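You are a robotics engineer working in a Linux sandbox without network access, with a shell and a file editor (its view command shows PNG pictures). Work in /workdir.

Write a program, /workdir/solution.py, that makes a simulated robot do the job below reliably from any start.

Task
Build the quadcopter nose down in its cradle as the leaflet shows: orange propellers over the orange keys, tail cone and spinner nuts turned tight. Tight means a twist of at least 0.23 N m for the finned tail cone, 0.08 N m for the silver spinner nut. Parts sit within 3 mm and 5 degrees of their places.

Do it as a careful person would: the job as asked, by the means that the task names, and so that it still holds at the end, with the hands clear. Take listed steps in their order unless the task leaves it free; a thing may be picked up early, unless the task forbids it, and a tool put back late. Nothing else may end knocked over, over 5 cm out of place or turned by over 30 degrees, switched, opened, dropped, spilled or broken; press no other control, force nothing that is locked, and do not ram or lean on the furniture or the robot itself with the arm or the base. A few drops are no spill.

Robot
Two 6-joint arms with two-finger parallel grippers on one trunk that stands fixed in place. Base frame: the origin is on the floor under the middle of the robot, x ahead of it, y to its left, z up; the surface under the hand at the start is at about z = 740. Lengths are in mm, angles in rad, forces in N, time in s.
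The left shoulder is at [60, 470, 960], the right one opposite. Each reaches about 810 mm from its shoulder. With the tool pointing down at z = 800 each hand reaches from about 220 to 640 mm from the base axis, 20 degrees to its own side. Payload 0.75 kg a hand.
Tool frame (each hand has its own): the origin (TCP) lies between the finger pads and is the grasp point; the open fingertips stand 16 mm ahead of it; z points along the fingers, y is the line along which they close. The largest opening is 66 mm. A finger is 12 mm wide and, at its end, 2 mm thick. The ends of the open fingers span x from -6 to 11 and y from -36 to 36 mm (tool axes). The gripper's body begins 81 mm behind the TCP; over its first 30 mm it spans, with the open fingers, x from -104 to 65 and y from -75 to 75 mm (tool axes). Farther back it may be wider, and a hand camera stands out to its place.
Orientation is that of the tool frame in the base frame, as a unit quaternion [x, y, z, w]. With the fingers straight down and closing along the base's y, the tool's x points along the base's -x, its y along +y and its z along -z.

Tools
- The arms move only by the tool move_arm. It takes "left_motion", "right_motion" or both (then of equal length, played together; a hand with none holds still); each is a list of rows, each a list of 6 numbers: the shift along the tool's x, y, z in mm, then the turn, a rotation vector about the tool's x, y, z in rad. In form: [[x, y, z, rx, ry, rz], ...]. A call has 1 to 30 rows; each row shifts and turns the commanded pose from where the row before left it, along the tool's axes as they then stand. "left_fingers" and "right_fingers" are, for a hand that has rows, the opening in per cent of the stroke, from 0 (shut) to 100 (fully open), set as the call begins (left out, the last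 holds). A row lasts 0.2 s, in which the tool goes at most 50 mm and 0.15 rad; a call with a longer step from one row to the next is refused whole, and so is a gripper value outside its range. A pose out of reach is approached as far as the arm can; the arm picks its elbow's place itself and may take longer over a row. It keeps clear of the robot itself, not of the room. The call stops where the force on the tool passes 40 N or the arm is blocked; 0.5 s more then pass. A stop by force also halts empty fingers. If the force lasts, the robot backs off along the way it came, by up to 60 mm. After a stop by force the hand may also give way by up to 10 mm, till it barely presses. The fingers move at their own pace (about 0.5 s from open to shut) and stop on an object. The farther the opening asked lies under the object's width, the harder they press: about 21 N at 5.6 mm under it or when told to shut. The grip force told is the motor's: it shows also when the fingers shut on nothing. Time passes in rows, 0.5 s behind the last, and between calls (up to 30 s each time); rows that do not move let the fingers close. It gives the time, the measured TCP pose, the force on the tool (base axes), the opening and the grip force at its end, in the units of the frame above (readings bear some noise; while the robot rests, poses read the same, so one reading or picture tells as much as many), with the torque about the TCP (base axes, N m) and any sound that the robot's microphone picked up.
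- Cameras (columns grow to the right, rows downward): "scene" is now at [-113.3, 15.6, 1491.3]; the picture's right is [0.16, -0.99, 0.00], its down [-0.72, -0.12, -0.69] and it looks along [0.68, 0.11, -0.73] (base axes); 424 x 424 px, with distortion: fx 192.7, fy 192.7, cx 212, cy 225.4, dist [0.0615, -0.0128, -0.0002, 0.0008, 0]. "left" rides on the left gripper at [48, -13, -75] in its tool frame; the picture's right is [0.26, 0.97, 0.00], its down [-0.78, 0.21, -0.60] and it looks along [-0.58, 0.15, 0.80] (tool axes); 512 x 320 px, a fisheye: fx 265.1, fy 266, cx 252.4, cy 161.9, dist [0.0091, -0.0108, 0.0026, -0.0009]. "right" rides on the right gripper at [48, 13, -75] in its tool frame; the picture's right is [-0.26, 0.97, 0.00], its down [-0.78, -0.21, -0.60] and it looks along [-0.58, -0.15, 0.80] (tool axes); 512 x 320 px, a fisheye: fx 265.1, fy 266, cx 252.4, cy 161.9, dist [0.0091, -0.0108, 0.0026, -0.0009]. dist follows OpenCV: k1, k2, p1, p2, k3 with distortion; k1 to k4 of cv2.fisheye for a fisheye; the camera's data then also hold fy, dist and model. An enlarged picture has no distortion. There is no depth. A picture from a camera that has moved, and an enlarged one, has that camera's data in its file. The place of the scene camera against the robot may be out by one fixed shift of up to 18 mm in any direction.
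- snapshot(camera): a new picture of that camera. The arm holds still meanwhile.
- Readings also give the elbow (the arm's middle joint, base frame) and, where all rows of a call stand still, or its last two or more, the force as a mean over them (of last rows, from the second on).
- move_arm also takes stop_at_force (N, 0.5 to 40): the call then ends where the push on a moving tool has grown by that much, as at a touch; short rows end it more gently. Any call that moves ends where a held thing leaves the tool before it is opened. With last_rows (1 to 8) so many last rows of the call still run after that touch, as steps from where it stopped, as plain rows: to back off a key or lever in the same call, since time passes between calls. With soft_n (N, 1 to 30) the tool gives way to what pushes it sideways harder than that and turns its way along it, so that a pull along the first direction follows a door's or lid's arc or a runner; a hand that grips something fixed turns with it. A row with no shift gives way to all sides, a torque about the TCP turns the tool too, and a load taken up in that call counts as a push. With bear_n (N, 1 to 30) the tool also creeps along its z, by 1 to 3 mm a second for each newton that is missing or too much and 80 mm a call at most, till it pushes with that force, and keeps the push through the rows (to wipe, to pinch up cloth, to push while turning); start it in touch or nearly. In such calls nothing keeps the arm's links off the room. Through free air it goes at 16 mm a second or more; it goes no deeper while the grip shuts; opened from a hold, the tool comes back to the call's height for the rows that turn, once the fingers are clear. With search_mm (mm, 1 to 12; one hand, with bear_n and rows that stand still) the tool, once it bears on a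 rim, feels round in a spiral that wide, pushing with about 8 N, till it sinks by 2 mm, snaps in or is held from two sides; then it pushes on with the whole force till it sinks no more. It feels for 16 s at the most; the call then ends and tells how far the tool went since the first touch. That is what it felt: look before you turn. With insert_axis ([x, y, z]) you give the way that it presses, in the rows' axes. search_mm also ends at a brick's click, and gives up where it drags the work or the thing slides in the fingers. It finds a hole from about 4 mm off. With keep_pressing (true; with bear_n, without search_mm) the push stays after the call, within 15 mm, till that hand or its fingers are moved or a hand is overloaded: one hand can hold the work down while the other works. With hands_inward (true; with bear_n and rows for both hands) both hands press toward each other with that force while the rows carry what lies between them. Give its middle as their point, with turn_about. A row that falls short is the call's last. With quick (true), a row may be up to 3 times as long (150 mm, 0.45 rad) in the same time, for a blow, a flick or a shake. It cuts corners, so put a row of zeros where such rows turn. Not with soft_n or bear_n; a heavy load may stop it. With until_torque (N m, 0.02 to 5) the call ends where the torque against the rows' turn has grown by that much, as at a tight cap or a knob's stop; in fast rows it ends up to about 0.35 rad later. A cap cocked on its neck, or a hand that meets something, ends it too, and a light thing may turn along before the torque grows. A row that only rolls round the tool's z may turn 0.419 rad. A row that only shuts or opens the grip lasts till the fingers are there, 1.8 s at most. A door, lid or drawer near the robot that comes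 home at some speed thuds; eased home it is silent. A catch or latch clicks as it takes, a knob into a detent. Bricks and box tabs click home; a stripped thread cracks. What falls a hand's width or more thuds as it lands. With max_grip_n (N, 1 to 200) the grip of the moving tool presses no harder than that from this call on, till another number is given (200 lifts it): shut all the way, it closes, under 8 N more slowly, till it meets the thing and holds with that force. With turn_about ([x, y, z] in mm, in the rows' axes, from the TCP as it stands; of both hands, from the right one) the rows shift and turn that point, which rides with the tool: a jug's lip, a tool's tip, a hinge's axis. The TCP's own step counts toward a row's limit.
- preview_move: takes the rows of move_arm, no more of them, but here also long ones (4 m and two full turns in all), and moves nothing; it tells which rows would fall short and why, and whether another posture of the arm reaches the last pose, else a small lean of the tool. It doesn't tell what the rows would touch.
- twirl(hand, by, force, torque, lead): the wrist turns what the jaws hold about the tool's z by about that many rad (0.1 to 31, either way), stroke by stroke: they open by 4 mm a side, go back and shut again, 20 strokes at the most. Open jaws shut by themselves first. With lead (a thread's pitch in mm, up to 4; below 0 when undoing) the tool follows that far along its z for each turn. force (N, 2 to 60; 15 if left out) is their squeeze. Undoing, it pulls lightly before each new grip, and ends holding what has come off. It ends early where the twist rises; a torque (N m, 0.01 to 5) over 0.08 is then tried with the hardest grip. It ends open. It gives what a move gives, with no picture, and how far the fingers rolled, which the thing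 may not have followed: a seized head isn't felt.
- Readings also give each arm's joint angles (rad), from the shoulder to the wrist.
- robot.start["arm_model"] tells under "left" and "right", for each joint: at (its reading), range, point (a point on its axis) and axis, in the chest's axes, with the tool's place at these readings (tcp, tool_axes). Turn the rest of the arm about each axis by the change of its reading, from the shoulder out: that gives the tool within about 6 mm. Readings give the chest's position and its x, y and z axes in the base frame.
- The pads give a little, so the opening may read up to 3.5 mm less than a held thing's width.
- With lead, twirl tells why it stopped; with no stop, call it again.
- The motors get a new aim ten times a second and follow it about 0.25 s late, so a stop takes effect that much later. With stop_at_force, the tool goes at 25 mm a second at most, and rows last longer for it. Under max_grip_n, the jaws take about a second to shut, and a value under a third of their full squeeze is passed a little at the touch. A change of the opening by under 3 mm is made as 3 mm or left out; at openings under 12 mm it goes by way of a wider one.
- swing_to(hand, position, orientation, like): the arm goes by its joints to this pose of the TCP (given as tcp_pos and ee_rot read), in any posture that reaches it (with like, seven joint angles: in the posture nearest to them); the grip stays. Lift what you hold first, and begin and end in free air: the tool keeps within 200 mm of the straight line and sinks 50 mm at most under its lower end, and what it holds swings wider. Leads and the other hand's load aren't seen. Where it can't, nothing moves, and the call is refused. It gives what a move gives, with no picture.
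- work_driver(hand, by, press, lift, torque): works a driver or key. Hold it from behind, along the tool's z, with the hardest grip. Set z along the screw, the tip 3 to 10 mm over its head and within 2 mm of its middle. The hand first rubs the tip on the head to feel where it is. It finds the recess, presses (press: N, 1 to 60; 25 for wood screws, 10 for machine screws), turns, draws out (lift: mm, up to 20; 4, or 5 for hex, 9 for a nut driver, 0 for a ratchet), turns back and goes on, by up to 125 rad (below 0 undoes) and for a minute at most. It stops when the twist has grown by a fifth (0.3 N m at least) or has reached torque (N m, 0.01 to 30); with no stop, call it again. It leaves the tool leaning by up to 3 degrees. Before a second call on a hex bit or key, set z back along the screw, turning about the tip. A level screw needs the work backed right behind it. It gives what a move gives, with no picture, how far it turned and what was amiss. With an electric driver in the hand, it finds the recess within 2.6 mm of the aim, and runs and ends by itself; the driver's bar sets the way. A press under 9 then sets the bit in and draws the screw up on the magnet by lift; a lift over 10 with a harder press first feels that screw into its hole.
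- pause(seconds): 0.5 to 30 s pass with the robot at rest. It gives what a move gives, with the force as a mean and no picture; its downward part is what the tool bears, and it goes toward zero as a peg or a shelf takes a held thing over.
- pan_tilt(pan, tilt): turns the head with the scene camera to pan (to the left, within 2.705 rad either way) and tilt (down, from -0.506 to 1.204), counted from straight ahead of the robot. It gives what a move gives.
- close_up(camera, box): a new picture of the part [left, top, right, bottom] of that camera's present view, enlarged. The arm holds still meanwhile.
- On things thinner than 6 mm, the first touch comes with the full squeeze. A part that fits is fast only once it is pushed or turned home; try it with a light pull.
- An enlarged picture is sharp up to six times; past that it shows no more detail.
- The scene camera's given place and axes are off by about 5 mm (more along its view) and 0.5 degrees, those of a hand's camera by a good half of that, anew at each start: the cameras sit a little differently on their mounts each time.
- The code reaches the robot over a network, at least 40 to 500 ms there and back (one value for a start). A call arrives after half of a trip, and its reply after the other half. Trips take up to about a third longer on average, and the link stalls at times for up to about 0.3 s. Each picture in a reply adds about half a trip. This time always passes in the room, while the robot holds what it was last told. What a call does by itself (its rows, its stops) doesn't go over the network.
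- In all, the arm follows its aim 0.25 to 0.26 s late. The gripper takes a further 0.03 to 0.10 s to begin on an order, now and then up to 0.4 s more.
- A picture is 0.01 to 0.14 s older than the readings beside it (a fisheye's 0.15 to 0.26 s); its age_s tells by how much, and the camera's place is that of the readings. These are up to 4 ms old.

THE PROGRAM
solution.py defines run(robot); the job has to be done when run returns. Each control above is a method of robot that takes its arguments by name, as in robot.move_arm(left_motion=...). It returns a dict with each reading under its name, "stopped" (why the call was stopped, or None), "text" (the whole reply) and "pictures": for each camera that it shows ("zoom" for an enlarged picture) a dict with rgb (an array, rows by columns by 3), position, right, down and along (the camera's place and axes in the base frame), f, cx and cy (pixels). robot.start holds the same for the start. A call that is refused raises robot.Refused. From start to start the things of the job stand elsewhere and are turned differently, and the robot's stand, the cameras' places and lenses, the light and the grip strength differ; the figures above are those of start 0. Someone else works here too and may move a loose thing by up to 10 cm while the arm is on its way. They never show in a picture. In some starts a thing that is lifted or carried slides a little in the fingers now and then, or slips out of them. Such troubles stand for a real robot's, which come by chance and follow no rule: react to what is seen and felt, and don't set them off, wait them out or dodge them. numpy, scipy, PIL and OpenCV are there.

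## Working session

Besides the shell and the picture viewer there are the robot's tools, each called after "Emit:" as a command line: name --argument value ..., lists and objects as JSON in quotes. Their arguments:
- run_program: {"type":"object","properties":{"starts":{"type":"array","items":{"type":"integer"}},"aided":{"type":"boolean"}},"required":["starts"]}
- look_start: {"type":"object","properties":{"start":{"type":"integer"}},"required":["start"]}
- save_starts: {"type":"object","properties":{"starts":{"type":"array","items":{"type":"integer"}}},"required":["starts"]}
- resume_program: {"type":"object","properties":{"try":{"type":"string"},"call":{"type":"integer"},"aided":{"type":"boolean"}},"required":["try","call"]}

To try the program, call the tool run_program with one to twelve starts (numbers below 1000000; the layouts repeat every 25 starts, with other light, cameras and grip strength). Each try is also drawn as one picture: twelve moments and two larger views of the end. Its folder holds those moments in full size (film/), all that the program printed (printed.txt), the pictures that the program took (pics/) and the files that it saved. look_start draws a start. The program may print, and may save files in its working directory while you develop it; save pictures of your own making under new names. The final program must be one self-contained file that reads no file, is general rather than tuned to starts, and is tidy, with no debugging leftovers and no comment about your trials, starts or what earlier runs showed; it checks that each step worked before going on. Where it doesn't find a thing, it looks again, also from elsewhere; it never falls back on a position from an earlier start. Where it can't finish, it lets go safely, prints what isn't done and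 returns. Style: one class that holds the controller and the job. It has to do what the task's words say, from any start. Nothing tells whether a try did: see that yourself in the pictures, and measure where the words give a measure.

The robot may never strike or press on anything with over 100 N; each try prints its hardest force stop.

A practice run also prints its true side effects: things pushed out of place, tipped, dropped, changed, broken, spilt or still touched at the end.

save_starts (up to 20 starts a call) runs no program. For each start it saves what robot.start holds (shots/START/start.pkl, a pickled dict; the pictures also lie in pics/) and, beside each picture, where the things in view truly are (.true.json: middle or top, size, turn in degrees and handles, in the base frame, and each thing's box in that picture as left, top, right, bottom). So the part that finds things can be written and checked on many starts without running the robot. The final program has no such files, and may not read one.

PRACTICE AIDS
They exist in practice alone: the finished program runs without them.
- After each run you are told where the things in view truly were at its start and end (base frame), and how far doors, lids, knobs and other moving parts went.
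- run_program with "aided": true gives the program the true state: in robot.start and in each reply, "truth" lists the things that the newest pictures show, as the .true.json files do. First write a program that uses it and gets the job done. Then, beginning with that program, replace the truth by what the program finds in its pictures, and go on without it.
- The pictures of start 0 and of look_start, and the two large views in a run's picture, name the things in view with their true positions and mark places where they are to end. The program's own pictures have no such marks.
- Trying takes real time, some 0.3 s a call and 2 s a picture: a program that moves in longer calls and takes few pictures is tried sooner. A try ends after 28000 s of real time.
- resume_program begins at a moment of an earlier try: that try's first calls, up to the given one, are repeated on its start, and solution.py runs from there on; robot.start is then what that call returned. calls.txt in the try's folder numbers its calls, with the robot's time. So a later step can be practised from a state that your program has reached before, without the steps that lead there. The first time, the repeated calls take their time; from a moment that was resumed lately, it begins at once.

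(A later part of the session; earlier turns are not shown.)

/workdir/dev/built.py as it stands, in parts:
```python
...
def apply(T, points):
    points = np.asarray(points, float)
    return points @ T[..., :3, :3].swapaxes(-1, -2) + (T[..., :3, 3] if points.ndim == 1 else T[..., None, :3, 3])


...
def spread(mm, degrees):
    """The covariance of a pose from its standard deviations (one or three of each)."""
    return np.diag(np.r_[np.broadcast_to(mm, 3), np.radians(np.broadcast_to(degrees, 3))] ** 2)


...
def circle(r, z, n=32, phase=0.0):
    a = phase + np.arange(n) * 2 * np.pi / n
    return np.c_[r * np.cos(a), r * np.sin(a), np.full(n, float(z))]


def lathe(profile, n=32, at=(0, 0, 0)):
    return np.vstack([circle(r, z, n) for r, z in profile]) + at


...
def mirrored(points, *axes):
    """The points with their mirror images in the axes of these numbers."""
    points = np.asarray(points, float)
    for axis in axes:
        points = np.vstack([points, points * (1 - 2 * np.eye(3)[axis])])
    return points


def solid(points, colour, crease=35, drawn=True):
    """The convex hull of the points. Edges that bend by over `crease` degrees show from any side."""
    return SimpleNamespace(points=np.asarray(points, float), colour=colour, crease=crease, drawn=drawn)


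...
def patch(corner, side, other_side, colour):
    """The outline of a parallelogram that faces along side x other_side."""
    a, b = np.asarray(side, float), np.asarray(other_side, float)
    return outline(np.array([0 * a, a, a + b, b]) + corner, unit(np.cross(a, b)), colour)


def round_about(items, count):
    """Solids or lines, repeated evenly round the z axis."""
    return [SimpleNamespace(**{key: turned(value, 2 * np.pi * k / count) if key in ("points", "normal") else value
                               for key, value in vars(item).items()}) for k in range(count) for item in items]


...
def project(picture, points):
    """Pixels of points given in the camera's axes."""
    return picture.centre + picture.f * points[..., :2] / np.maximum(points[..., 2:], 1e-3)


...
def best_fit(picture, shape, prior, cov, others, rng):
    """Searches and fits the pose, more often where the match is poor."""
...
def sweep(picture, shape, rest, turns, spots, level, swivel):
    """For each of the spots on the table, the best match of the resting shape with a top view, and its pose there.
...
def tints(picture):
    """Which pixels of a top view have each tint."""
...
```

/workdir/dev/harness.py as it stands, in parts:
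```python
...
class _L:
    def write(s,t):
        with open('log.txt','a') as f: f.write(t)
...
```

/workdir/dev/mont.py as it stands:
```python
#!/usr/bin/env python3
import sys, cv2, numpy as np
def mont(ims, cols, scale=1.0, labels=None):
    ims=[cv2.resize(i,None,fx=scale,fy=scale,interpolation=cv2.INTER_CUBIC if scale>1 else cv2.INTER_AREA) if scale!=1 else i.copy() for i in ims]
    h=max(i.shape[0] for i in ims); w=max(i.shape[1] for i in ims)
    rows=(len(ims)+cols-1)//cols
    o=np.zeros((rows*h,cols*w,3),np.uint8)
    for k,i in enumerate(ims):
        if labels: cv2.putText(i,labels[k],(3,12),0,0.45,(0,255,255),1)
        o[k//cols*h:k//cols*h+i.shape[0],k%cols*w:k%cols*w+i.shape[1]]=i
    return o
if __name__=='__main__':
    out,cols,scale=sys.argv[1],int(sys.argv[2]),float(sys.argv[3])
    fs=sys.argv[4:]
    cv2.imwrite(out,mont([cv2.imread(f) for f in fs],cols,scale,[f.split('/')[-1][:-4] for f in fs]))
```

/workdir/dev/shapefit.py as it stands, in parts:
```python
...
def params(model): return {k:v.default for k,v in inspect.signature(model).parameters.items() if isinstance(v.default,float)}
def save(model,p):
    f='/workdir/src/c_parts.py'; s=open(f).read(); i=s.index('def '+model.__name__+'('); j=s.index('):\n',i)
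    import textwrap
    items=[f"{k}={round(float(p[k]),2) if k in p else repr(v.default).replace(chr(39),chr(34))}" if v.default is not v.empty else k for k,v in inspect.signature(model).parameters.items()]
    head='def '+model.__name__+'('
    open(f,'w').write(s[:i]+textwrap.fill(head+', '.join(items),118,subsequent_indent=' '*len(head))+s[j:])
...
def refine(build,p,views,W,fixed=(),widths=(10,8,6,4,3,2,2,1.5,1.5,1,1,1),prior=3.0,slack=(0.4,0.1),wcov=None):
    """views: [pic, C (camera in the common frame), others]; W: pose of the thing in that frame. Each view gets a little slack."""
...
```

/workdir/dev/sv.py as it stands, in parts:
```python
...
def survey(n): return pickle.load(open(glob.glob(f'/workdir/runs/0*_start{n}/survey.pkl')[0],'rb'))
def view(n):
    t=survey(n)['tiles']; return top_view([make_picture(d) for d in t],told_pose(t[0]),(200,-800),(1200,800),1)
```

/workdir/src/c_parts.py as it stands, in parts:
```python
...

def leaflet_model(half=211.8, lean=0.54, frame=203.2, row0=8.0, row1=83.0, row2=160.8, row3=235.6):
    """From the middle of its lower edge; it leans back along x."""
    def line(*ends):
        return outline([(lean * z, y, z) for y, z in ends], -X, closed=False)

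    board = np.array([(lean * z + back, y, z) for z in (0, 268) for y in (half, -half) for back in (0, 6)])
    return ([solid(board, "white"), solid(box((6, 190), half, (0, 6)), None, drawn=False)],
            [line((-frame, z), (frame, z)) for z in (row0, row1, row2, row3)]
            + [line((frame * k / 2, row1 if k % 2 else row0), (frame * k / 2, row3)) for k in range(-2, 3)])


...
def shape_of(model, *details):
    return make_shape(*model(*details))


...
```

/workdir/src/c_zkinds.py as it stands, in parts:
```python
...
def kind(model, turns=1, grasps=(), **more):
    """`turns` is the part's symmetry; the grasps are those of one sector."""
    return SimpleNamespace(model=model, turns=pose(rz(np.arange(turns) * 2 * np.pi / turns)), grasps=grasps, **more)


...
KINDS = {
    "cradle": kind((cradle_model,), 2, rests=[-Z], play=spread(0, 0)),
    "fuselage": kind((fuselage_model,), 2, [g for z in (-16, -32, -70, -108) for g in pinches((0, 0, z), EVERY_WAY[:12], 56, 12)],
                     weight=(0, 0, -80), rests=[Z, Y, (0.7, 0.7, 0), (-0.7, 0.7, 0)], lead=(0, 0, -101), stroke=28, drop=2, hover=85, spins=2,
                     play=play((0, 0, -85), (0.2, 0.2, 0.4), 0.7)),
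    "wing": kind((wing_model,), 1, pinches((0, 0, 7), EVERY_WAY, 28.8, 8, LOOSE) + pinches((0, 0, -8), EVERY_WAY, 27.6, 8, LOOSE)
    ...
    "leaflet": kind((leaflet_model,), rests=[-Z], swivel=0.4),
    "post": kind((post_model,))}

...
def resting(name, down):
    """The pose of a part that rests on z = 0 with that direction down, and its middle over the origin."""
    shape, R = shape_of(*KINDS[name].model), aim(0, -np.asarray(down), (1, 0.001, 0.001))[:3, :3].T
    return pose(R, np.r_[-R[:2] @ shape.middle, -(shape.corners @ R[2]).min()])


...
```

```bash
cd /workdir; cat src/i_handle.py src/j_build.py src/k_screw.py dev/harness.py dev/core.py solution.py
```

```text
    # ---- handling

    def reach(self, arm, T, opening=None):
        """Travels to a pose of the tool; the other arm makes way if need be."""
        goal, other = inverse(arm.hand, T), self.other(arm)
        body = gather(self.bodies(other))
        if other.held is None and self.clearance(arm, goal[None], body, 30, STROKE, self.load(arm), floor=0) < 30:
            self.park(other)
        if not self.travel(arm, goal, opening):
            if other.held is None:
                self.park(other)
            if not self.travel(arm, goal, opening):
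                raise Setback(f"the {arm.hand} arm finds no way")

    def grip(self, arm, thing, turn, number):
        """Closes in on the part under the eye of the hand's camera, and shuts the fingers on it."""
        grasps = grasps_of(thing.kind)
        grasp, width = grasps.poses[turn, number], grasps.widths[number]
        point = np.array([PAD_X, 0, FINGERTIP - grasps.depths[number]])
        planned = self.where(thing) @ grasp
        self.reach(arm, planned @ shift(0, 0, -45), min(width + SPARE, STROKE))
        for back in (16, 0):
            if self.look(arm.camera, thing, slack=spread(4, 6)) is False and back:
                raise Setback(f"the {thing.kind} is not where it was")
            if stride(gap(planned, self.where(thing) @ grasp) * (1, 1, 1, 0.2, 0.2, 0.2)) > 8:
                raise Setback(f"the {thing.kind} has moved")
            self.slide(arm, self.where(thing) @ grasp @ shift(0, 0, -back))
        self.settle(arm, self.where(thing) @ grasp, point, 1.0, tries=3)
        self.set_fingers(arm, 0)
        self.say('grip', thing.kind, 'width', width, arm.opening, gap(self.where(thing) @ grasp, self.where(arm)) * (1, 1, 1, 57, 57, 57))  # DEV
        if not -5.5 < arm.opening - width < 4:
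            self.set_fingers(arm, min(width + SPARE, STROKE))
            raise Setback(f"the fingers missed the {thing.kind}")
        arm.contact, arm.loose = apply(grasp, point), grasps.costs[number] >= LOOSE

    def take_along(self, arm, thing):
        """From now on the part rides with the hand, the point where it is gripped midway between the fingers."""
        self.attach(thing, arm)
        arm.held, arm.grip_width, contact = thing, arm.opening, arm.contact
        A = adjoint(pose(thing.pose[:3, :3].T, contact))
        self.loosen(thing, A @ spread((0.7, 2, 0.7), (2, 3, 2)) @ A.T)
        across = thing.pose[1, :3]
        J = np.r_[across, np.cross(contact, across)] / 0.3
        self.absorb(arm, thing, thing.pose, np.outer(J, J), -J * apply(thing.pose, contact)[1] / 0.3)

    def let_go(self, arm, slack=spread(1, 2)):
        """Opens the fingers; the part stays where it is, give or take `slack`."""
        thing = arm.held
        self.set_fingers(arm, min(arm.grip_width + SPARE, STROKE))
        self.attach(thing, None)
        self.loosen(thing, slack)
        arm.held = None

    def back_off(self, arm, by=45):
        self.slide(arm, self.where(arm) @ shift(0, 0, -by), 12)

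    def pick(self, arm, thing, turn, number):
        self.inspect(thing, [arm], within=1.0, slack=spread(4, 6))
        self.grip(arm, thing, turn, number)
        self.take_along(arm, thing)
        self.slide(arm, shift(0, 0, LIFT) @ self.where(arm), 10)
        self.look(arm.camera, thing, slack=self.slip(arm))

    def put_down(self, arm, place):
        thing = arm.held
        self.reach(arm, shift(0, 0, LIFT) @ place @ inv(thing.pose))
        self.look(arm.camera, thing, slack=self.slip(arm))
        self.slide(arm, shift(0, 0, 6) @ place @ inv(thing.pose), 6)
        for _ in range(5):
            height = np.subtract(*(apply(T, thing.shape.corners)[:, 2].min() for T in (self.where(thing), place)))
            if height > 0.6:
                self.nudge(arm, -max(0.7 * height, 2) * Z)
        self.let_go(arm)
        self.back_off(arm)
        self.look(arm.camera, thing, slack=spread(4, 6))

    @staticmethod
    def slip(arm):
        """How the held part may have slid and swivelled in the fingers."""
        A = adjoint(pose(arm.held.pose[:3, :3].T, arm.contact))
        return A @ spread((3, 0.5, 3), (3, 10, 3)) @ A.T

    def hand_over(self, giver, plan):
        taker, thing = self.other(giver), giver.held
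        self.reach(giver, forward(giver.hand, plan.posture))
        self.inspect(thing, [taker], taker, 1.0, slack=self.slip(giver))
        self.grip(taker, thing, plan.turn, plan.number)
        self.take_along(taker, thing)
        self.set_fingers(giver, min(giver.grip_width + SPARE, STROKE))
        giver.held = None
        self.back_off(giver)
        for arm in self.arms:
            self.look(arm.camera, thing, slack=self.slip(taker))

    def holder(self, thing):
        return next((arm for arm in self.arms if arm.held is thing), None)

    def pick_for(self, thing, final, relay):
        """Picks the part up with the grasp from which the whole way to its seat costs least."""
        grasps, picks = grasps_of(thing.kind), self.pick_costs(thing)
        picks += self.rng.uniform(0, 0.2 + self.setbacks, picks.shape)
        if not np.isfinite(picks).any():
            raise Setback(f"no hand gets at the {thing.kind}")
        totals = picks + final[:, None]
        for side, arm in enumerate(self.arms):
            order = np.argsort(picks[side].min(0))
            for number in order[:9:2] if totals.min() > picks[side].min() + final[1 - side].min() + 3 else ():
                turn = picks[side, :, number].argmin()
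                if np.isfinite(picks[side, turn, number]):
                    swap = self.exchange(arm, thing, grasps.poses[turn, number], grasps.widths[number], final[1 - side])
                    totals[side, turn, number] = min(totals[side, turn, number], picks[side, turn, number] + swap.cost + 2)
        if totals.min() > picks.min() + final.min() + 8:
            totals = np.minimum(totals, picks + np.minimum(relay().costs, 50)[:, None])
        self.say('pick_for', thing.kind, picks.min((1, 2)), final.min(1), totals.min((1, 2)))  # DEV
        side, turn, number = np.unravel_index(totals.argmin(), totals.shape)
        self.pick(self.arms[side], thing, turn, number)

    def fetch(self, thing, seat):
        """Gets the part into a hand that can fit it as it holds it; by way of the other hand or the table, if need be.

        Gives the arm, and the seat turned the way round that suits it."""
        final = self.seat_costs(thing, seat)
        if not np.isfinite(final).any():
            raise Setback(f"no hand reaches the seat of the {thing.kind}")
        relay = functools.cache(lambda: self.relay(thing, final))
        for _ in range(8):
            if self.holder(thing) is None:
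                self.pick_for(thing, final, relay)
            arm = self.holder(thing)
            cost, turned_seat = self.best_spin(arm, seat)
            self.say('fetch', arm.hand, cost, arm.loose)  # DEV
            if cost < final.min() + 5 and not arm.loose:
                return arm, turned_seat
            onward = final[self.arms.index(self.other(arm))]
            swap = self.exchange(arm, thing, inv(thing.pose), arm.grip_width, onward)
            cost, place = self.best_place(arm, relay()) if swap.cost > final.min() + 8 else (np.inf, None)
            self.say('  swap', swap.cost, 'relay', cost)  # DEV
            if cost < swap.cost:
                self.put_down(arm, place)
                continue
            if np.isinf(swap.cost):
                swap = self.exchange(arm, thing, inv(thing.pose), arm.grip_width, self.rng.uniform(0, 3, len(onward)))
            if np.isinf(swap.cost):
                break
            self.hand_over(arm, swap)
        raise Setback(f"no way is found to hold the {thing.kind} for its seat")

    # ---- putting parts in place

    def seat_pose(self, seat, height=0.0):
        return self.where(seat.base) @ seat.pose @ shift(0, 0, height)

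    def standing(self, thing, seat):
        """Where the part's leading point is against its place in the seat, and by how much the part leans."""
        D, lead = inv(self.seat_pose(seat)) @ self.where(thing), KINDS[thing.kind].lead
        return apply(D, lead) - lead, np.arccos(min(D[2, 2], 1))

    def tell(self, tag, thing, seat, arm):  # DEV
        D = inv(self.seat_pose(seat)) @ self.where(thing)  # DEV
        self.say(tag, thing.kind, self.standing(thing, seat)[0], 'rot', 57.3 * rlog(D[:3, :3] @ rz(-np.round(np.arctan2(D[1, 0], D[0, 0]) / (np.pi / 2)) * np.pi / 2)), self.last[arm.hand + '_ft_force'], arm.opening)  # DEV

    def best_spin(self, arm, seat):
        """The cost and the seat, turned the way round that suits the hand best as it holds the part."""
        thing, part = arm.held, KINDS[arm.held.kind]
        spins = pose(rz(np.arange(part.spins) * 2 * np.pi / part.spins))
        cost = self.hold_costs(arm, thing, self.seat_pose(seat, part.drop), spins @ inv(thing.pose),
                               np.full(part.spins, round(arm.grip_width)), part.stroke - part.drop + part.hover,
                               self.obstacles(arm, other_arm=False))
        return cost.min(), SimpleNamespace(base=seat.base, pose=seat.pose @ spins[cost.argmin()])

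    def tool_for(self, arm, seat, height):
        return self.seat_pose(seat, height) @ inv(arm.held.pose)

    def glance(self, thing, base, slack=None):
        """Looks at both from where the cameras are. Tells whether any of them found the first."""
        return any([self.look(camera, thing, base, slack=slack) for camera in (*(arm.camera for arm in self.arms), self.scene)])

    def line_up(self, arm, seat):
        """Brings the held part above its seat, and the other hand's camera to watch."""
        thing, part = arm.held, KINDS[arm.held.kind]
        self.reach(arm, self.tool_for(arm, seat, part.stroke + part.hover))
        for camera in (arm.camera, self.scene):
            self.look(camera, thing, seat.base, slack=self.slip(arm))
        self.inspect(thing, [self.other(arm)], seat.base, 0.3, part.lead, self.slip(arm))

    def land(self, arm, seat, aside):
        """Comes down to just above the seat's mouth, anew till the part stops in line with it, but for `aside`."""
        thing, part = arm.held, KINDS[arm.held.kind]
        for attempt in range(4):
            self.slide(arm, self.tool_for(arm, seat, part.stroke + 12), 5)
            if attempt == 0:
                self.glance(thing, seat.base)
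            self.slide(arm, self.seat_pose(seat) @ shift(*aside, part.stroke + 5) @ inv(thing.pose), 2.5)
            self.tell('   land', thing, seat, arm)  # DEV
            if np.linalg.norm(self.standing(thing, seat)[0][:2] - aside) < 0.6 + 0.1 * attempt:
                break

    def lower(self, arm, seat, goal, pace=3.0, patience=6.5):
        """Lowers the held part to a height above its seat, unless it lags behind the aim by `patience`."""
        height, lag = self.standing(arm.held, seat)[0][2], 0
        while height > goal + 1 and lag < patience:
            by = np.clip(height - goal, 2, pace)
            self.nudge(arm, -by * self.seat_pose(seat)[:3, 2], 1 + int(by / 2.5))
            before, height = height, self.standing(arm.held, seat)[0][2]
            lag = max(0, 0.9 * lag + by - (before - height))
            self.tell(f'   lower {lag:.1f}', arm.held, seat, arm)  # DEV
        return lag < patience

    def shaken(self, thing):
        """A part of the craft, and those that bear it, may have moved within their play."""
        while thing is not None:
            self.loosen(thing, getattr(KINDS[thing.kind], "play", 0))
            thing = thing.parent

    def touched(self, arm, seat):
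        """Looks where the part and its seat are now, for both give way at a touch."""
        self.shaken(seat.base)
        return self.glance(arm.held, seat.base, self.slip(arm))

    def enter(self, arm, seat):
        """Pecks at the seat's mouth till the part is seen to be in it."""
        thing, part = arm.held, KINDS[arm.held.kind]
        for attempt in range(12):
            self.land(arm, seat, self.rng.normal(size=2) * min(0.2 * attempt, 0.7))
            self.lower(arm, seat, part.stroke - 6)
            seen = self.touched(arm, seat)
            self.tell('peck', thing, seat, arm)  # DEV
            offset = self.standing(thing, seat)[0]
            if seen and offset[2] < part.stroke - 2.5 and np.hypot(*offset[:2]) < 2.5:
                return
            self.nudge(arm, 18 * Z, 4)
            self.touched(arm, seat)
        raise Setback(f"the {thing.kind} does not go in")
    # ---- turning

    def best_arc(self, thing, T, but):
        """The hand, the grasp and the range of headings that turn the part at T best in one stroke, and a heading in
        that range at which the hand can come and go."""
        part, best, pace = KINDS[thing.kind], SimpleNamespace(worth=0), np.radians(2.5)
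        opening, runs = min(part.width + 7, STROKE), (np.arange(144)[:, None] + np.arange(64)) % 144
        for arm in self.arms:
            obstacles = self.obstacles(arm, [thing, *but], other_arm=False)
            for grasp, share in part.twists:
                q, backed = inverse(arm.hand, T @ pose(rz(pace * np.arange(144))) @ grasp @ pose(p=[[0 * Z], [-28 * Z]]))
                ease = (np.isfinite(self.strain(arm, q)) * (np.abs(q - np.roll(q, 1, 0)).max(1) < 0.2) * share
                        * np.interp(q[:, 2] - arm.errors[2], (LOWEST[2], 0.65), (0.3, 1)))
                if (np.minimum.accumulate(ease[runs], 1) * np.arange(64)).max() <= best.worth:
                    continue
                ease[ease > 0] *= np.interp(self.clearance(arm, q[ease > 0], obstacles, 8, opening),
                                            (0.3, 0.5, 2.5, 8), (0, 0.12, 0.35, 1))
                i, gates = (ease > 0) & np.isfinite(self.strain(arm, backed)), np.full(144, -np.inf)
                spare = self.clearance(arm, backed[i], obstacles, 14, opening)
                gates[i] = np.where(spare > 1, spare - 3 * self.strain(arm, backed[i]), -np.inf)
                worth = np.minimum.accumulate(ease[runs], 1) * np.arange(64) * np.isfinite(np.maximum.accumulate(gates[runs], 1))
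                first, length = np.unravel_index(worth.argmax(), worth.shape)
                if worth.max() > best.worth:
                    best = SimpleNamespace(worth=worth.max(), arm=arm, grasp=grasp, opening=opening, end=pace * first,
                                           start=pace * (first + length),
                                           gate=pace * (first + gates[runs[first, :length + 1]].argmax()))
        return best

    def swing(self, arc, T, start, end, wait=0, pace=0.12, **options):
        """Swings the hand round the axis of T from one heading to another, after `wait` rows for the fingers."""
        headings = start + (end - start) * np.r_[np.zeros(wait), eased(abs(end - start) / pace)]
        return self.follow(arc.arm, inverse(arc.arm.hand, T @ pose(rz(headings)) @ arc.grasp @ inv(arc.arm.pose)), **options)
from core import *
import pickle,os,time,sys,traceback,copy
np.set_printoptions(precision=2,suppress=True,linewidth=200)
class _L:
    def write(s,t):
        with open('log.txt','a') as f: f.write(t)
    def flush(s): pass
LOG=_L() if '/runs/' in os.getcwd() else sys.stdout
def truth_kind(n):
    for k in ('fuselage','wing holder','parts holder','wing','pack','controller','cone','orange propeller','white propeller','nut'):
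        if k in n: return k
def truth_pose(t,kind):
    sh=shape_of(*KINDS[kind].model); R=rz(np.radians(t['yaw']))
    if kind=='fuselage' and t['tilt']>170: R=R@rx(np.pi)
    if kind=='wing': R=R@(ry(np.radians(t['tilt'])) if t['tilt']<30 else rx(np.radians(t['tilt'])))
    return pose(R,np.array(t['centre'])-R@sh.middle)
def draw(pic,fit,expected=None,shape=None,label=''):
    im=(255*(pic.rgb[...,::-1]/255.)**0.7).astype(np.uint8)
    if fit is not None:
        for (u,v),k in zip(project(pic,apply(fit.pose,fit.edges.points))+.5,fit.fits): im[max(int(v),0):int(v)+2,max(int(u),0):int(u)+2]=(0,255,0) if k>0.35 else (0,0,255)
    cv2.putText(im,label,(3,28),0,0.55,(0,255,255),1); return im
class Dev(Builder):
    verbose=1; setbacks=0; duds=[]
    def __init__(s,robot):
        s.log=[]; s.moves=[]; s.n=0; s.calls=0; s.tag=''; s.now=0; os.makedirs('fits',exist_ok=True); super().__init__(robot)
    def say(s,*a): print(f'[{s.now:.0f}s cpu{time.process_time():.0f} c{s.calls}]',*a,flush=True,file=LOG)
    def call(s,name,**k):
        r=super().call(name,**k); s.calls+=1; s.now=r['time']; s.last=r
        odd=[l for l in r['text'].split('\n') if l and not l.startswith(('time:','left_','right_','chest','head pan','left joints allow','right joints allow'))]
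        if odd and getattr(s,'texts',1): s.say('   TEXT',' | '.join(odd)[:300])
        return r
    def follow(s,arm,path,*a,**k):
        q0=inverse(arm.hand,arm.read); path=np.array(path); prev=path[-2] if len(path)>1 else s.joints(arm)
        want=path[-1]-s.error_slopes(arm,path[-1])@arm.errors
        r=super().follow(arm,path,*a,**k)
        s.moves.append(dict(hand=arm.hand,q0=q0,want=want,last=path[-1]-prev,cmd=inverse(arm.hand,arm.command),q=inverse(arm.hand,arm.read),held=arm.held and arm.held.kind,tag=s.tag,rows=len(path)))
        return r
    def close_up(s,camera,*a):
        p=super().close_up(camera,*a); s.calls+=1
        if getattr(s,'keep',0): s.log.append(dict(tag=s.tag,cam=camera.name,pic=dict(rgb=p.rgb,f=p.f,cx=p.centre[0]+.5,cy=p.centre[1]+.5,position=p.told[:3,3],right=p.told[:3,0],down=p.told[:3,1],along=p.told[:3,2]),
                C=s.where(camera),things=[(t.kind,s.where(t)) for t in s.things],arms={a.hand:(s.joints(a),a.opening,s.where(a)) for a in s.arms}))
        return p
    def rated(s,pic,kind,fit,rate,rest): s.__dict__.setdefault('out',[]).append((kind,rate,fit))
    def scanned(s,p):
        im=(255*(p.rgb[...,::-1].clip(0,255)/255.)**.7).astype(np.uint8); out=s.__dict__.pop('out',[]); s.n+=1
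        for kind,rate,fit in out:
            for (u,v),k in zip(project(p,apply(fit.pose,fit.edges.points))+.5,fit.fits): im[int(v):int(v)+p.zoom,int(u):int(u)+p.zoom]=((0,255,0) if k>0.35 else (0,0,255)) if hasattr(fit,'taken') else (255,0,255)
        cv2.imwrite(f'fits/{s.n}.jpg',im); s.say('  scan',s.n,' '.join(('' if hasattr(f,'taken') else '~')+f'{k[:4]} {r:.2f}' for k,r,f in out))
    def compare(s):
        """estimates against the truth seen so far (aided runs)"""
        tr=[(truth_kind(t['name']),np.array(t['centre'])) for t in s.robot.truth.values()]; D=[]
        for t in s.things:
            c=[c-s.middle(t) for k,c in tr if k==t.kind]
            if c: D.append((t.kind,min(c,key=np.linalg.norm)))
        if D:
            off=np.median([d for k,d in D],0); s.say('TRUTH offset',off,'worst',' '.join(f'{k[:4]}{(d-off).round(1)}' for k,d in sorted(D,key=lambda x:-np.linalg.norm(x[1]-off))[:4]))
    def seen(s,pic,camera,thing,expected,fit):
        s.n+=1; d=gap(expected,fit.pose); mv=apply(fit.pose,thing.shape.middle)-apply(expected,thing.shape.middle)
        lab=f'{s.n} {camera.name} {thing.kind} q{fit.quality:.2f} n{fit.count} d{np.hypot(*mv[:2]):.1f}/{mv[2]:.1f} r{np.degrees(np.linalg.norm(d[3:])):.1f}'
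        cv2.imwrite(f'fits/{s.n}.jpg',draw(pic,fit,label=lab))
        if s.verbose: s.say('  fit',lab)
    def from_truth(s,truth,kinds=None):
        for t in truth:
            k=truth_kind(t['name'])
            if k in KINDS and (kinds is None or k in kinds): s.add_thing(k,truth_pose(t,k),spread(1.5,3))
    def dump(s): pickle.dump(s.log,open('log.pkl','wb')); pickle.dump(s.moves,open('moves.pkl','wb'))
    def checkpoint(s,name):
        d={k:v for k,v in vars(s).items() if k not in('robot','log','moves','last')}; shapes=[(t,t.shape) for t in s.things]
        for t in s.things: t.shape=None
        pickle.dump(d,open(f'ck_{name}.pkl','wb'))
        for t,sh in shapes: t.shape=sh
        s.say('CHECKPOINT',name,'time',s.now)
    @classmethod
    def resume(cls,robot,path):
        s=cls.__new__(cls); vars(s).update(pickle.load(open(path,'rb'))); s.robot=robot; s.log=[]; s.moves=[]; os.makedirs('fits',exist_ok=True)
        for t in s.things: t.shape=shape_of(*KINDS[t.kind].model)
        return s
class Spy:
    def __init__(s,robot): s._r=robot; s.truth={}; s.start=robot.start; s.Refused=robot.Refused
    def __getattr__(s,name):
        def call(**k):
            r=getattr(s._r,name)(**k)
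            for t in r.get('truth') or (): s.truth[t['name'],tuple(np.round(np.array(t['centre'])/4))]=t
            return r
        return call
def guarded(f):
    def run(robot):
        box=[]; robot=Spy(robot)
        try: f(robot,box)
        except Exception:
            print(traceback.format_exc()[-400:]); print(traceback.format_exc(),file=LOG)
            if box: box[0].checkpoint('fail')
        finally:
            if box: box[0].dump()
    return run
def start0(robot,box):
    b=Dev.resume(robot,'/workdir/runs/010_start0/ck_cal.pkl'); box.append(b)
    for a in b.arms: a.leads=np.array([-FRICTION,FRICTION])
    for t in b.things:
        if t.kind!='cradle': t.pose=shift(11.5,3.5,.4)@t.pose
    b.add_thing('leaflet',pose(rz(.1),(668,160,740)),spread(1,1))
    return b
import glob as _g, os as _o
def _build():
    return ''.join(open(f).read()+('' if f.split('/')[-1][0] in 'efghijk' else '\n\n') for f in ['/workdir/src/_head.py']+sorted(_g.glob('/workdir/src/[a-z]_*.py')))
_s=_build()
if not _o.path.exists('/workdir/dev/built.py') or open('/workdir/dev/built.py').read()!=_s:
    open(f'/workdir/dev/built.{_o.getpid()}','w').write(_s); _o.replace(f'/workdir/dev/built.{_o.getpid()}','/workdir/dev/built.py')
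exec(compile(_s,'/workdir/dev/built.py','exec'),globals())
import sys; sys.path.insert(0,'/workdir/dev')
from harness import *
@guarded
def run(robot,box):
    b=Dev(robot); box.append(b); b.get_ready()
    for a in b.arms: b.park(a)
    b.checkpoint('ready'); b.compare(); print([np.degrees(a.errors[:6]) for a in b.arms])
```

```bash
cd /workdir; cat dev/sv.py dev/t18.py; grep -n "^def " dev/shapefit.py; ls dev runs | tr '\n' ' '; free -m
```

```text
from harness import *
from mont import mont
import glob
def survey(n): return pickle.load(open(glob.glob(f'/workdir/runs/0*_start{n}/survey.pkl')[0],'rb'))
def view(n):
    t=survey(n)['tiles']; return top_view([make_picture(d) for d in t],told_pose(t[0]),(200,-800),(1200,800),1)
from sv import *
import shapefit as sf
rng=np.random.default_rng(0)
k=sys.argv[1]; model=KINDS[k].model[0]; sh=shape_of(model); V=[]
for n in range(12):
    t=time.time(); T=survey(n)['tiles']; p=top_view([(make_picture(d),told_pose(d)) for d in T],told_pose(T[0])[:3,3],(200,-720),(1400 if k=='leaflet' else 900,720))
    g=np.mgrid[240:850:10,-650:650:10,740:741].reshape(3,-1).T.astype(float)
    if k=='leaflet': g=g[g[:,0]>700]
    sc,P=sweep(p,sh,resting(k,-Z),len(KINDS[k].turns),g,4); best=None
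    if k=='leaflet': sc[P[:,0,0]<0.8]=0
    for i in np.argsort(-sc)[:8]:
        f=best_fit(p,sh,inv(p.told)@P[i],spread((8,8,.1),(.1,.1,4)),[],rng)
        if f and (best is None or f.quality>best.quality): best=f
    W=p.told@best.pose; print(n,round(time.time()-t,1),round(sc.max(),2),round(best.quality,2),W[:3,3],round(np.degrees(np.arctan2(W[1,0],W[0,0]))))
    p.tone=p.tone.astype(np.float16).astype(np.float32); p.maps={}; p.smooth=None
    V.append((p,inv(best.pose),[]))
P=sf.params(model)
W,ims=sf.refine(model,P,V,np.eye(4),widths=(8,6,5,4,3,3,2,2,1.5,1,1,1) if k=='leaflet' else (3,2,2,1.5,1,1,1),slack=((8,8,.3),(.2,.2,3)),wcov=spread(.05,.02),prior=20 if k=='leaflet' else 3)
if len(sys.argv)>2: sf.save(model,P)
if k=='leaflet': ims=[cv2.resize(i[:800,:1000],None,fx=.6,fy=.6,interpolation=cv2.INTER_AREA) for i in ims]
else: ims=[cv2.resize(i[250:600,150:600],None,fx=1.35,fy=1.35) for i in ims]
cv2.imwrite(f'/workdir/v/{k}.png',np.vstack([np.hstack(ims[r:r+3]) for r in (0,3)]))
5:def params(model): return {k:v.default for k,v in inspect.signature(model).parameters.items() if isinstance(v.default,float)}
6:def save(model,p):
12:def overlay(pic,shape,T,others=(),scale=1.0):
20:def screens_of(e,skip=None):
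28:def refine(build,p,views,W,fixed=(),widths=(10,8,6,4,3,2,2,1.5,1.5,1,1,1),prior=3.0,slack=(0.4,0.1),wcov=None):
59:def put(ims,cols,scale=1,labels=None): cv2.imwrite('/workdir/v/a.png',mont([cv2.resize(i,(512,512)) for i in ims],cols,scale,labels))
60:def views_of(L,tag,xy=None,kind=None):
64:def multi_search(sh,V,W,mm=(8,8,3),yaw=3):
dev: __pycache__ bot.py built.py cal1.py cal12.pkl cal2.py cal3.py core.py fits fits.py harness.py kin.py models.py mont.py params.json shapefit.py show.py sv.py t1.py t10.py t11.py t12.py t13.py t14.py t15.py t16.py t17.py t18.py t19.py t2.py t20.py t21.py t22.py t3.py t4.py t5.py t6.py t7.py t8.py t9.py  runs: 002_start0 003_start0 004_start0 005_start0 006_start3 006_start4 006_start5 007_start0 008_start0 009_start0 010_start0 011_start0 012_start0 013_start0 014_start0 015_start0 016_start0 017_start0 018_start0 019_start0 020_start0 021_start0 022_start0 023_start0 024_start0 025_start0 027_start0 028_start0 029_start0 030_start0 031_start0 032_start0 033_start0 034_start0 035_start0 036_start0 036_start1 036_start10 036_start11 036_start2 036_start3 036_start4 036_start5 036_start6 036_start7 036_start8 036_start9 037_start4 038_start12 038_start13 038_start14 038_start15 038_start16 038_start17 038_start18 038_start19 038_start20 038_start21 038_start22 038_start23                total        used        free      shared  buff/cache   available
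Mem:            3984         355        3385          13         464        3628
Swap:              0           0           0
```

```bash
cd /workdir; python - <<'E'
s=open('src/c_parts.py').read()
s=s.replace('''def leaflet_model(''','''def bin_model(length=76.0, width=51.0, top=72.0, rim=3.0):
    walls = [box((length - rim, length), width, (0, top)), box(length, (width - rim, width), (0, top))]
    return round_about([solid(wall, "blue") for wall in walls], 2), []


def spool_model(flange=40.0, core=31.0, top=58.0, thick=3.0):
    return [solid(lathe([(r, a), (r, b)]), "black") for r, a, b in
            ((flange, 0, thick), (core, thick, top - thick), (flange, top - thick, top))], []


def leaflet_model(''')
open('src/c_parts.py','w').write(s)
s=open('src/c_zkinds.py').read()
s=s.replace('''    "post": kind(''','''    "bin": kind((bin_model,), 2, rests=[-Z]),
    "spool": kind((spool_model,), 24, rests=[-Z]),
    "post": kind(''')
open('src/c_zkinds.py','w').write(s)
E
cat > dev/t23.py <<'E'
from sv import *
import shapefit as sf
rng=np.random.default_rng(0)
k=sys.argv[1]; model=KINDS[k].model[0]; sh=shape_of(model); V=[]; crops=[]
for n in range(12):
    t=time.time(); p=view(n)
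    g=np.mgrid[600:950:5,-780:780:5,740:741].reshape(3,-1).T.astype(float)
    sc,P=sweep(p,sh,resting(k,-Z),len(KINDS[k].turns),g,2,4); best=None
    px=project(p,apply(inv(p.told),apply(P,sh.middle))).astype(int).clip(0,p.size-1)
    tint=cv2.blur(p.tints['blue' if k=='bin' else 'dark'],(60,60))[px[:,1],px[:,0]]
    sc=sc*(tint>.2)
    for i in np.argsort(-sc)[:8]:
        f=best_fit(p,sh,inv(p.told)@P[i],spread((5,5,.1),(.1,.1,4)),[],rng)
        if f and (best is None or f.quality>best.quality): best=f
    if best is None: print(n,'none'); continue
    W=p.told@best.pose; print(n,round(time.time()-t,1),round(sc.max(),2),round(best.quality,2),W[:3,3],round(np.degrees(np.arctan2(W[1,0],W[0,0]))))
    p.maps={}; p.smooth=None; p.tints=None
    if best.quality>.4: V.append((p,inv(best.pose),[])); crops.append(project(p,apply(best.pose,sh.middle)).astype(int))
P=sf.params(model)
W,ims=sf.refine(model,P,V,np.eye(4),widths=(5,4,3,3,2,2,1.5,1,1,1),slack=((8,8,.3),(.2,.2,3)),wcov=spread(.05,.02),prior=6)
if len(sys.argv)>2: sf.save(model,P)
print(P)
ims=[np.pad(i,((130,130),(130,130),(0,0)))[c[1]:c[1]+260,c[0]:c[0]+260] for i,c in zip(ims,crops)]
cv2.imwrite(f'/workdir/v/{k}.png',mont(ims,6,1))
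E
cd dev; export OPENBLAS_NUM_THREADS=1; (python t23.py bin > /tmp/bin.txt 2>&1 &) ; python t23.py spool | tail -20; sleep 5; tail -22 /tmp/bin.txt
```

```text
0 2.8 0.63 0.59 [ 782.76 -403.44  740.  ] -20
1 2.4 0.56 0.59 [ 826.75 -667.73  739.99] -30
2 2.7 0.67 0.68 [ 845.51 -459.25  740.02] -24
3 2.0 0.53 0.55 [ 851.58 -563.74  739.98] -20
4 2.2 0.59 0.62 [ 845.74 -540.48  739.99] -28
5 2.5 0.59 0.61 [ 792.54 -583.81  739.99] -31
6 2.3 0.64 0.61 [ 861.72 -390.    739.98] -11
7 2.4 0.62 0.58 [ 782.1  -596.68  739.99] -32
8 2.0 0.57 0.61 [ 834.12 -441.6   739.99] -16
9 2.1 0.63 0.62 [ 838.52 -409.2   739.99] -12
10 2.6 0.58 0.55 [ 777.29 -305.69  740.  ] -10
11 2.0 0.51 0.56 [ 849.33 -457.1   740.01] -15
flange=40.41 core=31.79 top=53.49 thick=0.17
Q [0.69 0.73 0.7  0.71 0.66 0.72 0.72 0.75 0.68 0.7  0.68 0.65] W [ 0. -0.  0.] [-0.  0.  1.] maxD [7.01 1.35 0.16 0.19 0.53 1.11]
{'flange': np.float64(40.41480683331489), 'core': np.float64(31.78989757256086), 'top': np.float64(53.49189666000615), 'thick': np.float64(0.16803901116726516)}
```

```bash
cd /workdir; sleep 8; cat /tmp/bin.txt; python -c "
import cv2,numpy as np
cv2.imwrite('v/a.png',np.vstack([cv2.imread('v/bin.png'),cv2.imread('v/spool.png')]))"
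```

```text
[ WARN:0@0.010] global loadsave.cpp:275 findDecoder imread_('v/bin.png'): can't open/read file: check file path/integrity
Traceback (most recent call last):
  File "<string>", line 3, in <module>
    cv2.imwrite('v/a.png',np.vstack([cv2.imread('v/bin.png'),cv2.imread('v/spool.png')]))
                          ~~~~~~~~~^^^^^^^^^^^^^^^^^^^^^^^^^^^^^^^^^^^^^^^^^^^^^^^^^^^^^
ValueError: all the input arrays must have same number of dimensions, but the array at index 0 has 2 dimension(s) and the array at index 1 has 3 dimension(s)
```

View /workdir/v/a.png

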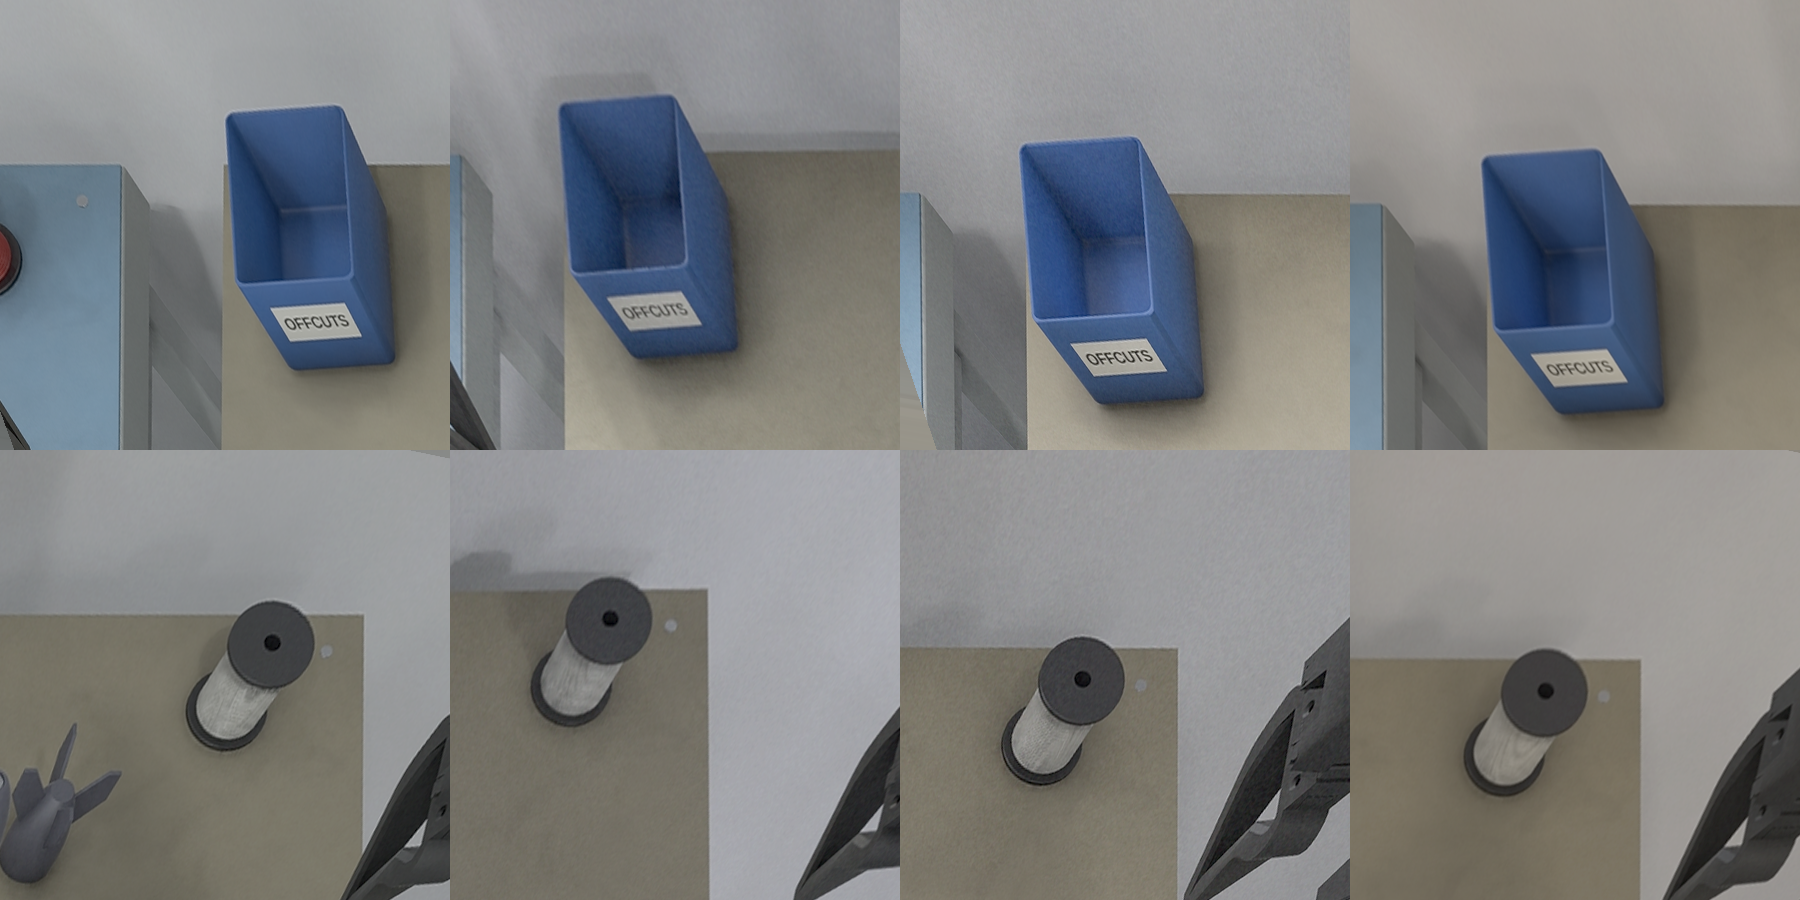

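```bash
cd /workdir; ps aux | grep t23 | head -3; python - <<'E'
s=open('src/c_parts.py').read()
a=s.index('def bin_model'); b=s.index('def spool_model')
s=s[:a]+'''def bin_model(length=77.0, width=53.0, top=70.0, corner=8.0, label=35.0, label_foot=24.0, label_top=52.0):
    rim = mirrored(circle(corner, 0, 12)[:4] + (length - corner, width - corner, 0), 0, 1)
    return ([solid(np.vstack([rim, rim + top * Z]), "blue")],
            [patch((-length, label, label_foot), -2 * label * Y, (label_top - label_foot) * Z, "white")])


'''+s[b:]
s=s.replace('def spool_model(flange=40.0, core=31.0, top=58.0, thick=3.0):','def spool_model(flange=40.0, core=31.0, top=54.0, thick=5.0):')
open('src/c_parts.py','w').write(s)
s=open('src/c_zkinds.py').read()
s=s.replace('kind((bin_model,), 2, rests=[-Z])','kind((bin_model,), rests=[-Z], swivel=0.4)')
open('src/c_zkinds.py','w').write(s)
E
cd dev; sed -i "s/len(KINDS\[k\].turns),g,2,4)/len(KINDS[k].turns),g,3 if k=='bin' else 2,getattr(KINDS[k],'swivel',4))/" t23.py; export OPENBLAS_NUM_THREADS=1; python t23.py bin save 2>&1 | tail -20;  python t23.py spool 2>&1 | tail -3; cd ..;python -c "
import cv2,numpy as np
cv2.imwrite('v/a.png',np.vstack([cv2.imread('v/bin.png'),cv2.imread('v/spool.png')]))"
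```

```text
agent     7727  0.0  0.0   4320  2688 ?        S    14:42   0:00 grep t23
0 3.6 0.45 0.74 [782.46 731.59 739.99] 3
1 3.3 0.68 0.77 [809.11 461.59 740.01] 3
2 3.2 0.5 0.66 [827.62 699.65 740.01] 4
3 3.1 0.67 0.73 [821.22 569.81 740.  ] 4
4 3.6 0.63 0.72 [815.86 594.1  740.01] 4
5 4.1 0.65 0.65 [775.1  554.34 740.  ] 4
6 3.2 0.44 0.8 [847.85 740.68 739.99] 4
7 3.6 0.68 0.65 [765.04 544.51 740.03] 4
8 3.2 0.5 0.7 [812.42 698.6  739.99] 4
9 3.3 0.45 0.75 [812.58 732.2  740.  ] 4
10 3.5 0.16 0.35 [688.43 751.86 740.  ] 4
11 3.4 0.54 0.71 [829.38 681.74 740.05] 4
length=78.17 width=53.04 top=69.95 corner=1.27 label=34.84 label_foot=24.14 label_top=50.98
Q [0.89 0.84 0.7  0.82 0.87 0.84 0.9  0.84 0.89 0.93 0.89] W [ 0. -0.  0.] [0. 0. 1.] maxD [2.5  1.31 0.62 0.28 0.69 1.11]
{'length': np.float64(78.16800256471178), 'width': np.float64(53.044246421766765), 'top': np.float64(69.95254411706468), 'corner': np.float64(1.269479498261485), 'label': np.float64(34.8382136321771), 'label_foot': np.float64(24.138932208091088), 'label_top': np.float64(50.97996172220365)}
flange=40.21 core=31.92 top=52.63 thick=4.95
Q [0.7  0.73 0.67 0.72 0.7  0.72 0.68 0.76 0.72 0.71 0.68 0.69] W [ 0. -0.  0.] [-0.  0.  1.] maxD [2.49 0.24 0.18 0.17 0.52 1.51]
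{'flange': np.float64(40.2133687703383), 'core': np.float64(31.92353652644385), 'top': np.float64(52.62864002947702), 'thick': np.float64(4.947125879909464)}
```

View /workdir/v/a.png

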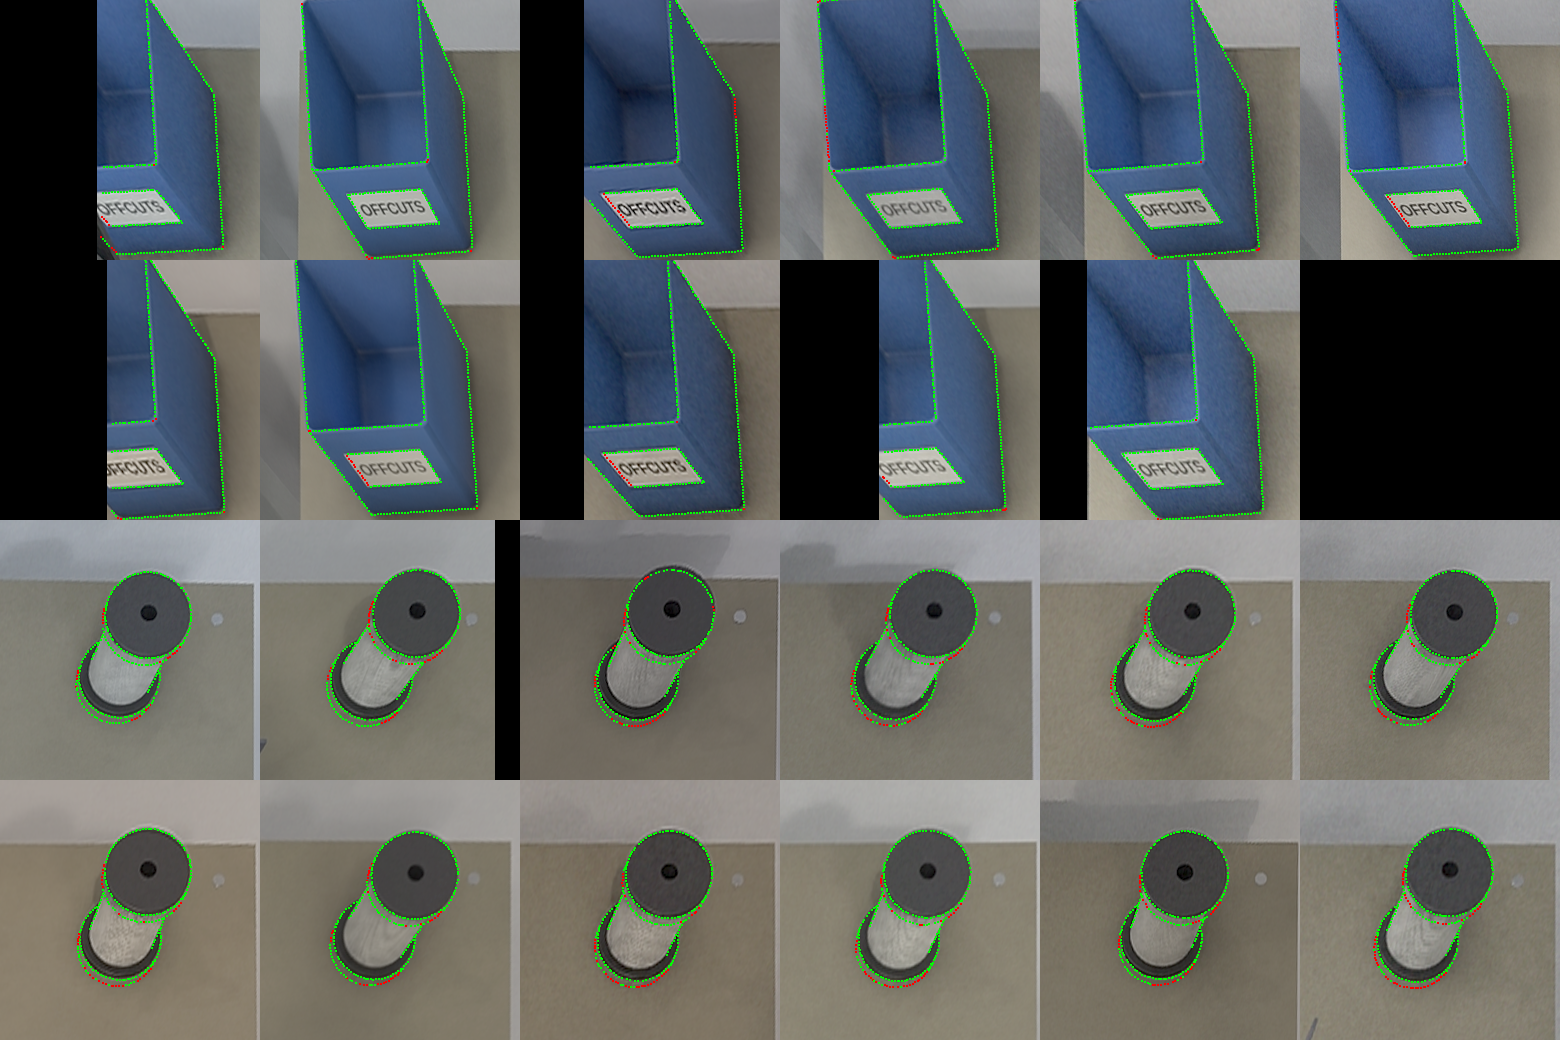

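```bash
cd /workdir; python - <<'E'
s=open('src/c_parts.py').read()
a=s.index('def bin_model'); b=s.index('def leaflet_model')
s=s[:a]+'''def bin_model(length=78.2, width=53.0, top=70.0, label=34.8, label_foot=24.1, label_top=51.0):
    return ([solid(box(length, width, (0, top)), "blue")],
            [patch((-length, label, label_foot), -2 * label * Y, (label_top - label_foot) * Z, "white")])


def spool_model(flange=40.0, core=31.5, top=50.0, thick=2.5):
    return [solid(lathe([(r, a), (r, b)]), "black") for r, a, b in
            ((flange, 0, thick), (core, thick, top - thick), (flange, top - thick, top))], []


'''+s[b:]
open('src/c_parts.py','w').write(s)
E
cat dev/t22.py | head -40; cd dev; python -c "
from sv import *
d=survey(1); print(d.keys(), len(d['tiles']), d['tiles'][0]['rgb'].shape, type(d.get('start')))"
```

```text
from sv import *
class Stub:
    def __init__(s,n): s.start=pickle.load(open(f'/workdir/shots/{n}/start.pkl','rb'))
class D(Dev):
    def rate(s,pic,kind,fit,screens):
        r=Builder.rate(pic,kind,fit,screens)
        if kind=='nut' and not hasattr(fit,'once') and not s.named('nut') and r>0:
            fit.once=1; u,v=project(pic,apply(fit.pose,(0,0,9))).astype(int); im=(255*(np.pad(pic.rgb,((30,30),(30,30),(0,0)))[v+6:v+54,u+6:u+54,::-1].clip(0,255)/255.)**.7).astype(np.uint8); im=cv2.resize(im,None,fx=3,fy=3,interpolation=cv2.INTER_CUBIC)
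            for (a,b),k in zip((project(pic,apply(fit.pose,fit.edges.points))+.5-(u-24,v-24))*3,fit.fits): cv2.circle(im,(int(a),int(b)),1,(0,255,0) if k>.35 else (0,0,255))
            cv2.putText(im,f'{r:.2f} q{fit.details[0]:.2f} c{fit.details[4]:.2f}',(1,11),0,.4,(0,255,255)); s.out.append((r,im))
        return r
rows=[]
for n in map(int,sys.argv[2:]):
    b=D(Stub(n)); b.out=[]; sv=survey(n); b.scene.pose=told_pose(sv['tiles'][0])
    for a in b.arms: a.read=aim((270, -430 * SIDE[a.hand], 1120), (0.25, 0, -1), -X)
    b.scan(b.scene,view(n)); o=[i for r,i in sorted(b.out,key=lambda x:-x[0])][:13]; rows.append(np.hstack(o+[0*o[0]]*(13-len(o))))
cv2.imwrite(sys.argv[1],np.vstack(rows))
dict_keys(['start', 'tiles', 'truth', 'plain']) 15 (424, 424, 3) <class 'dict'>
```

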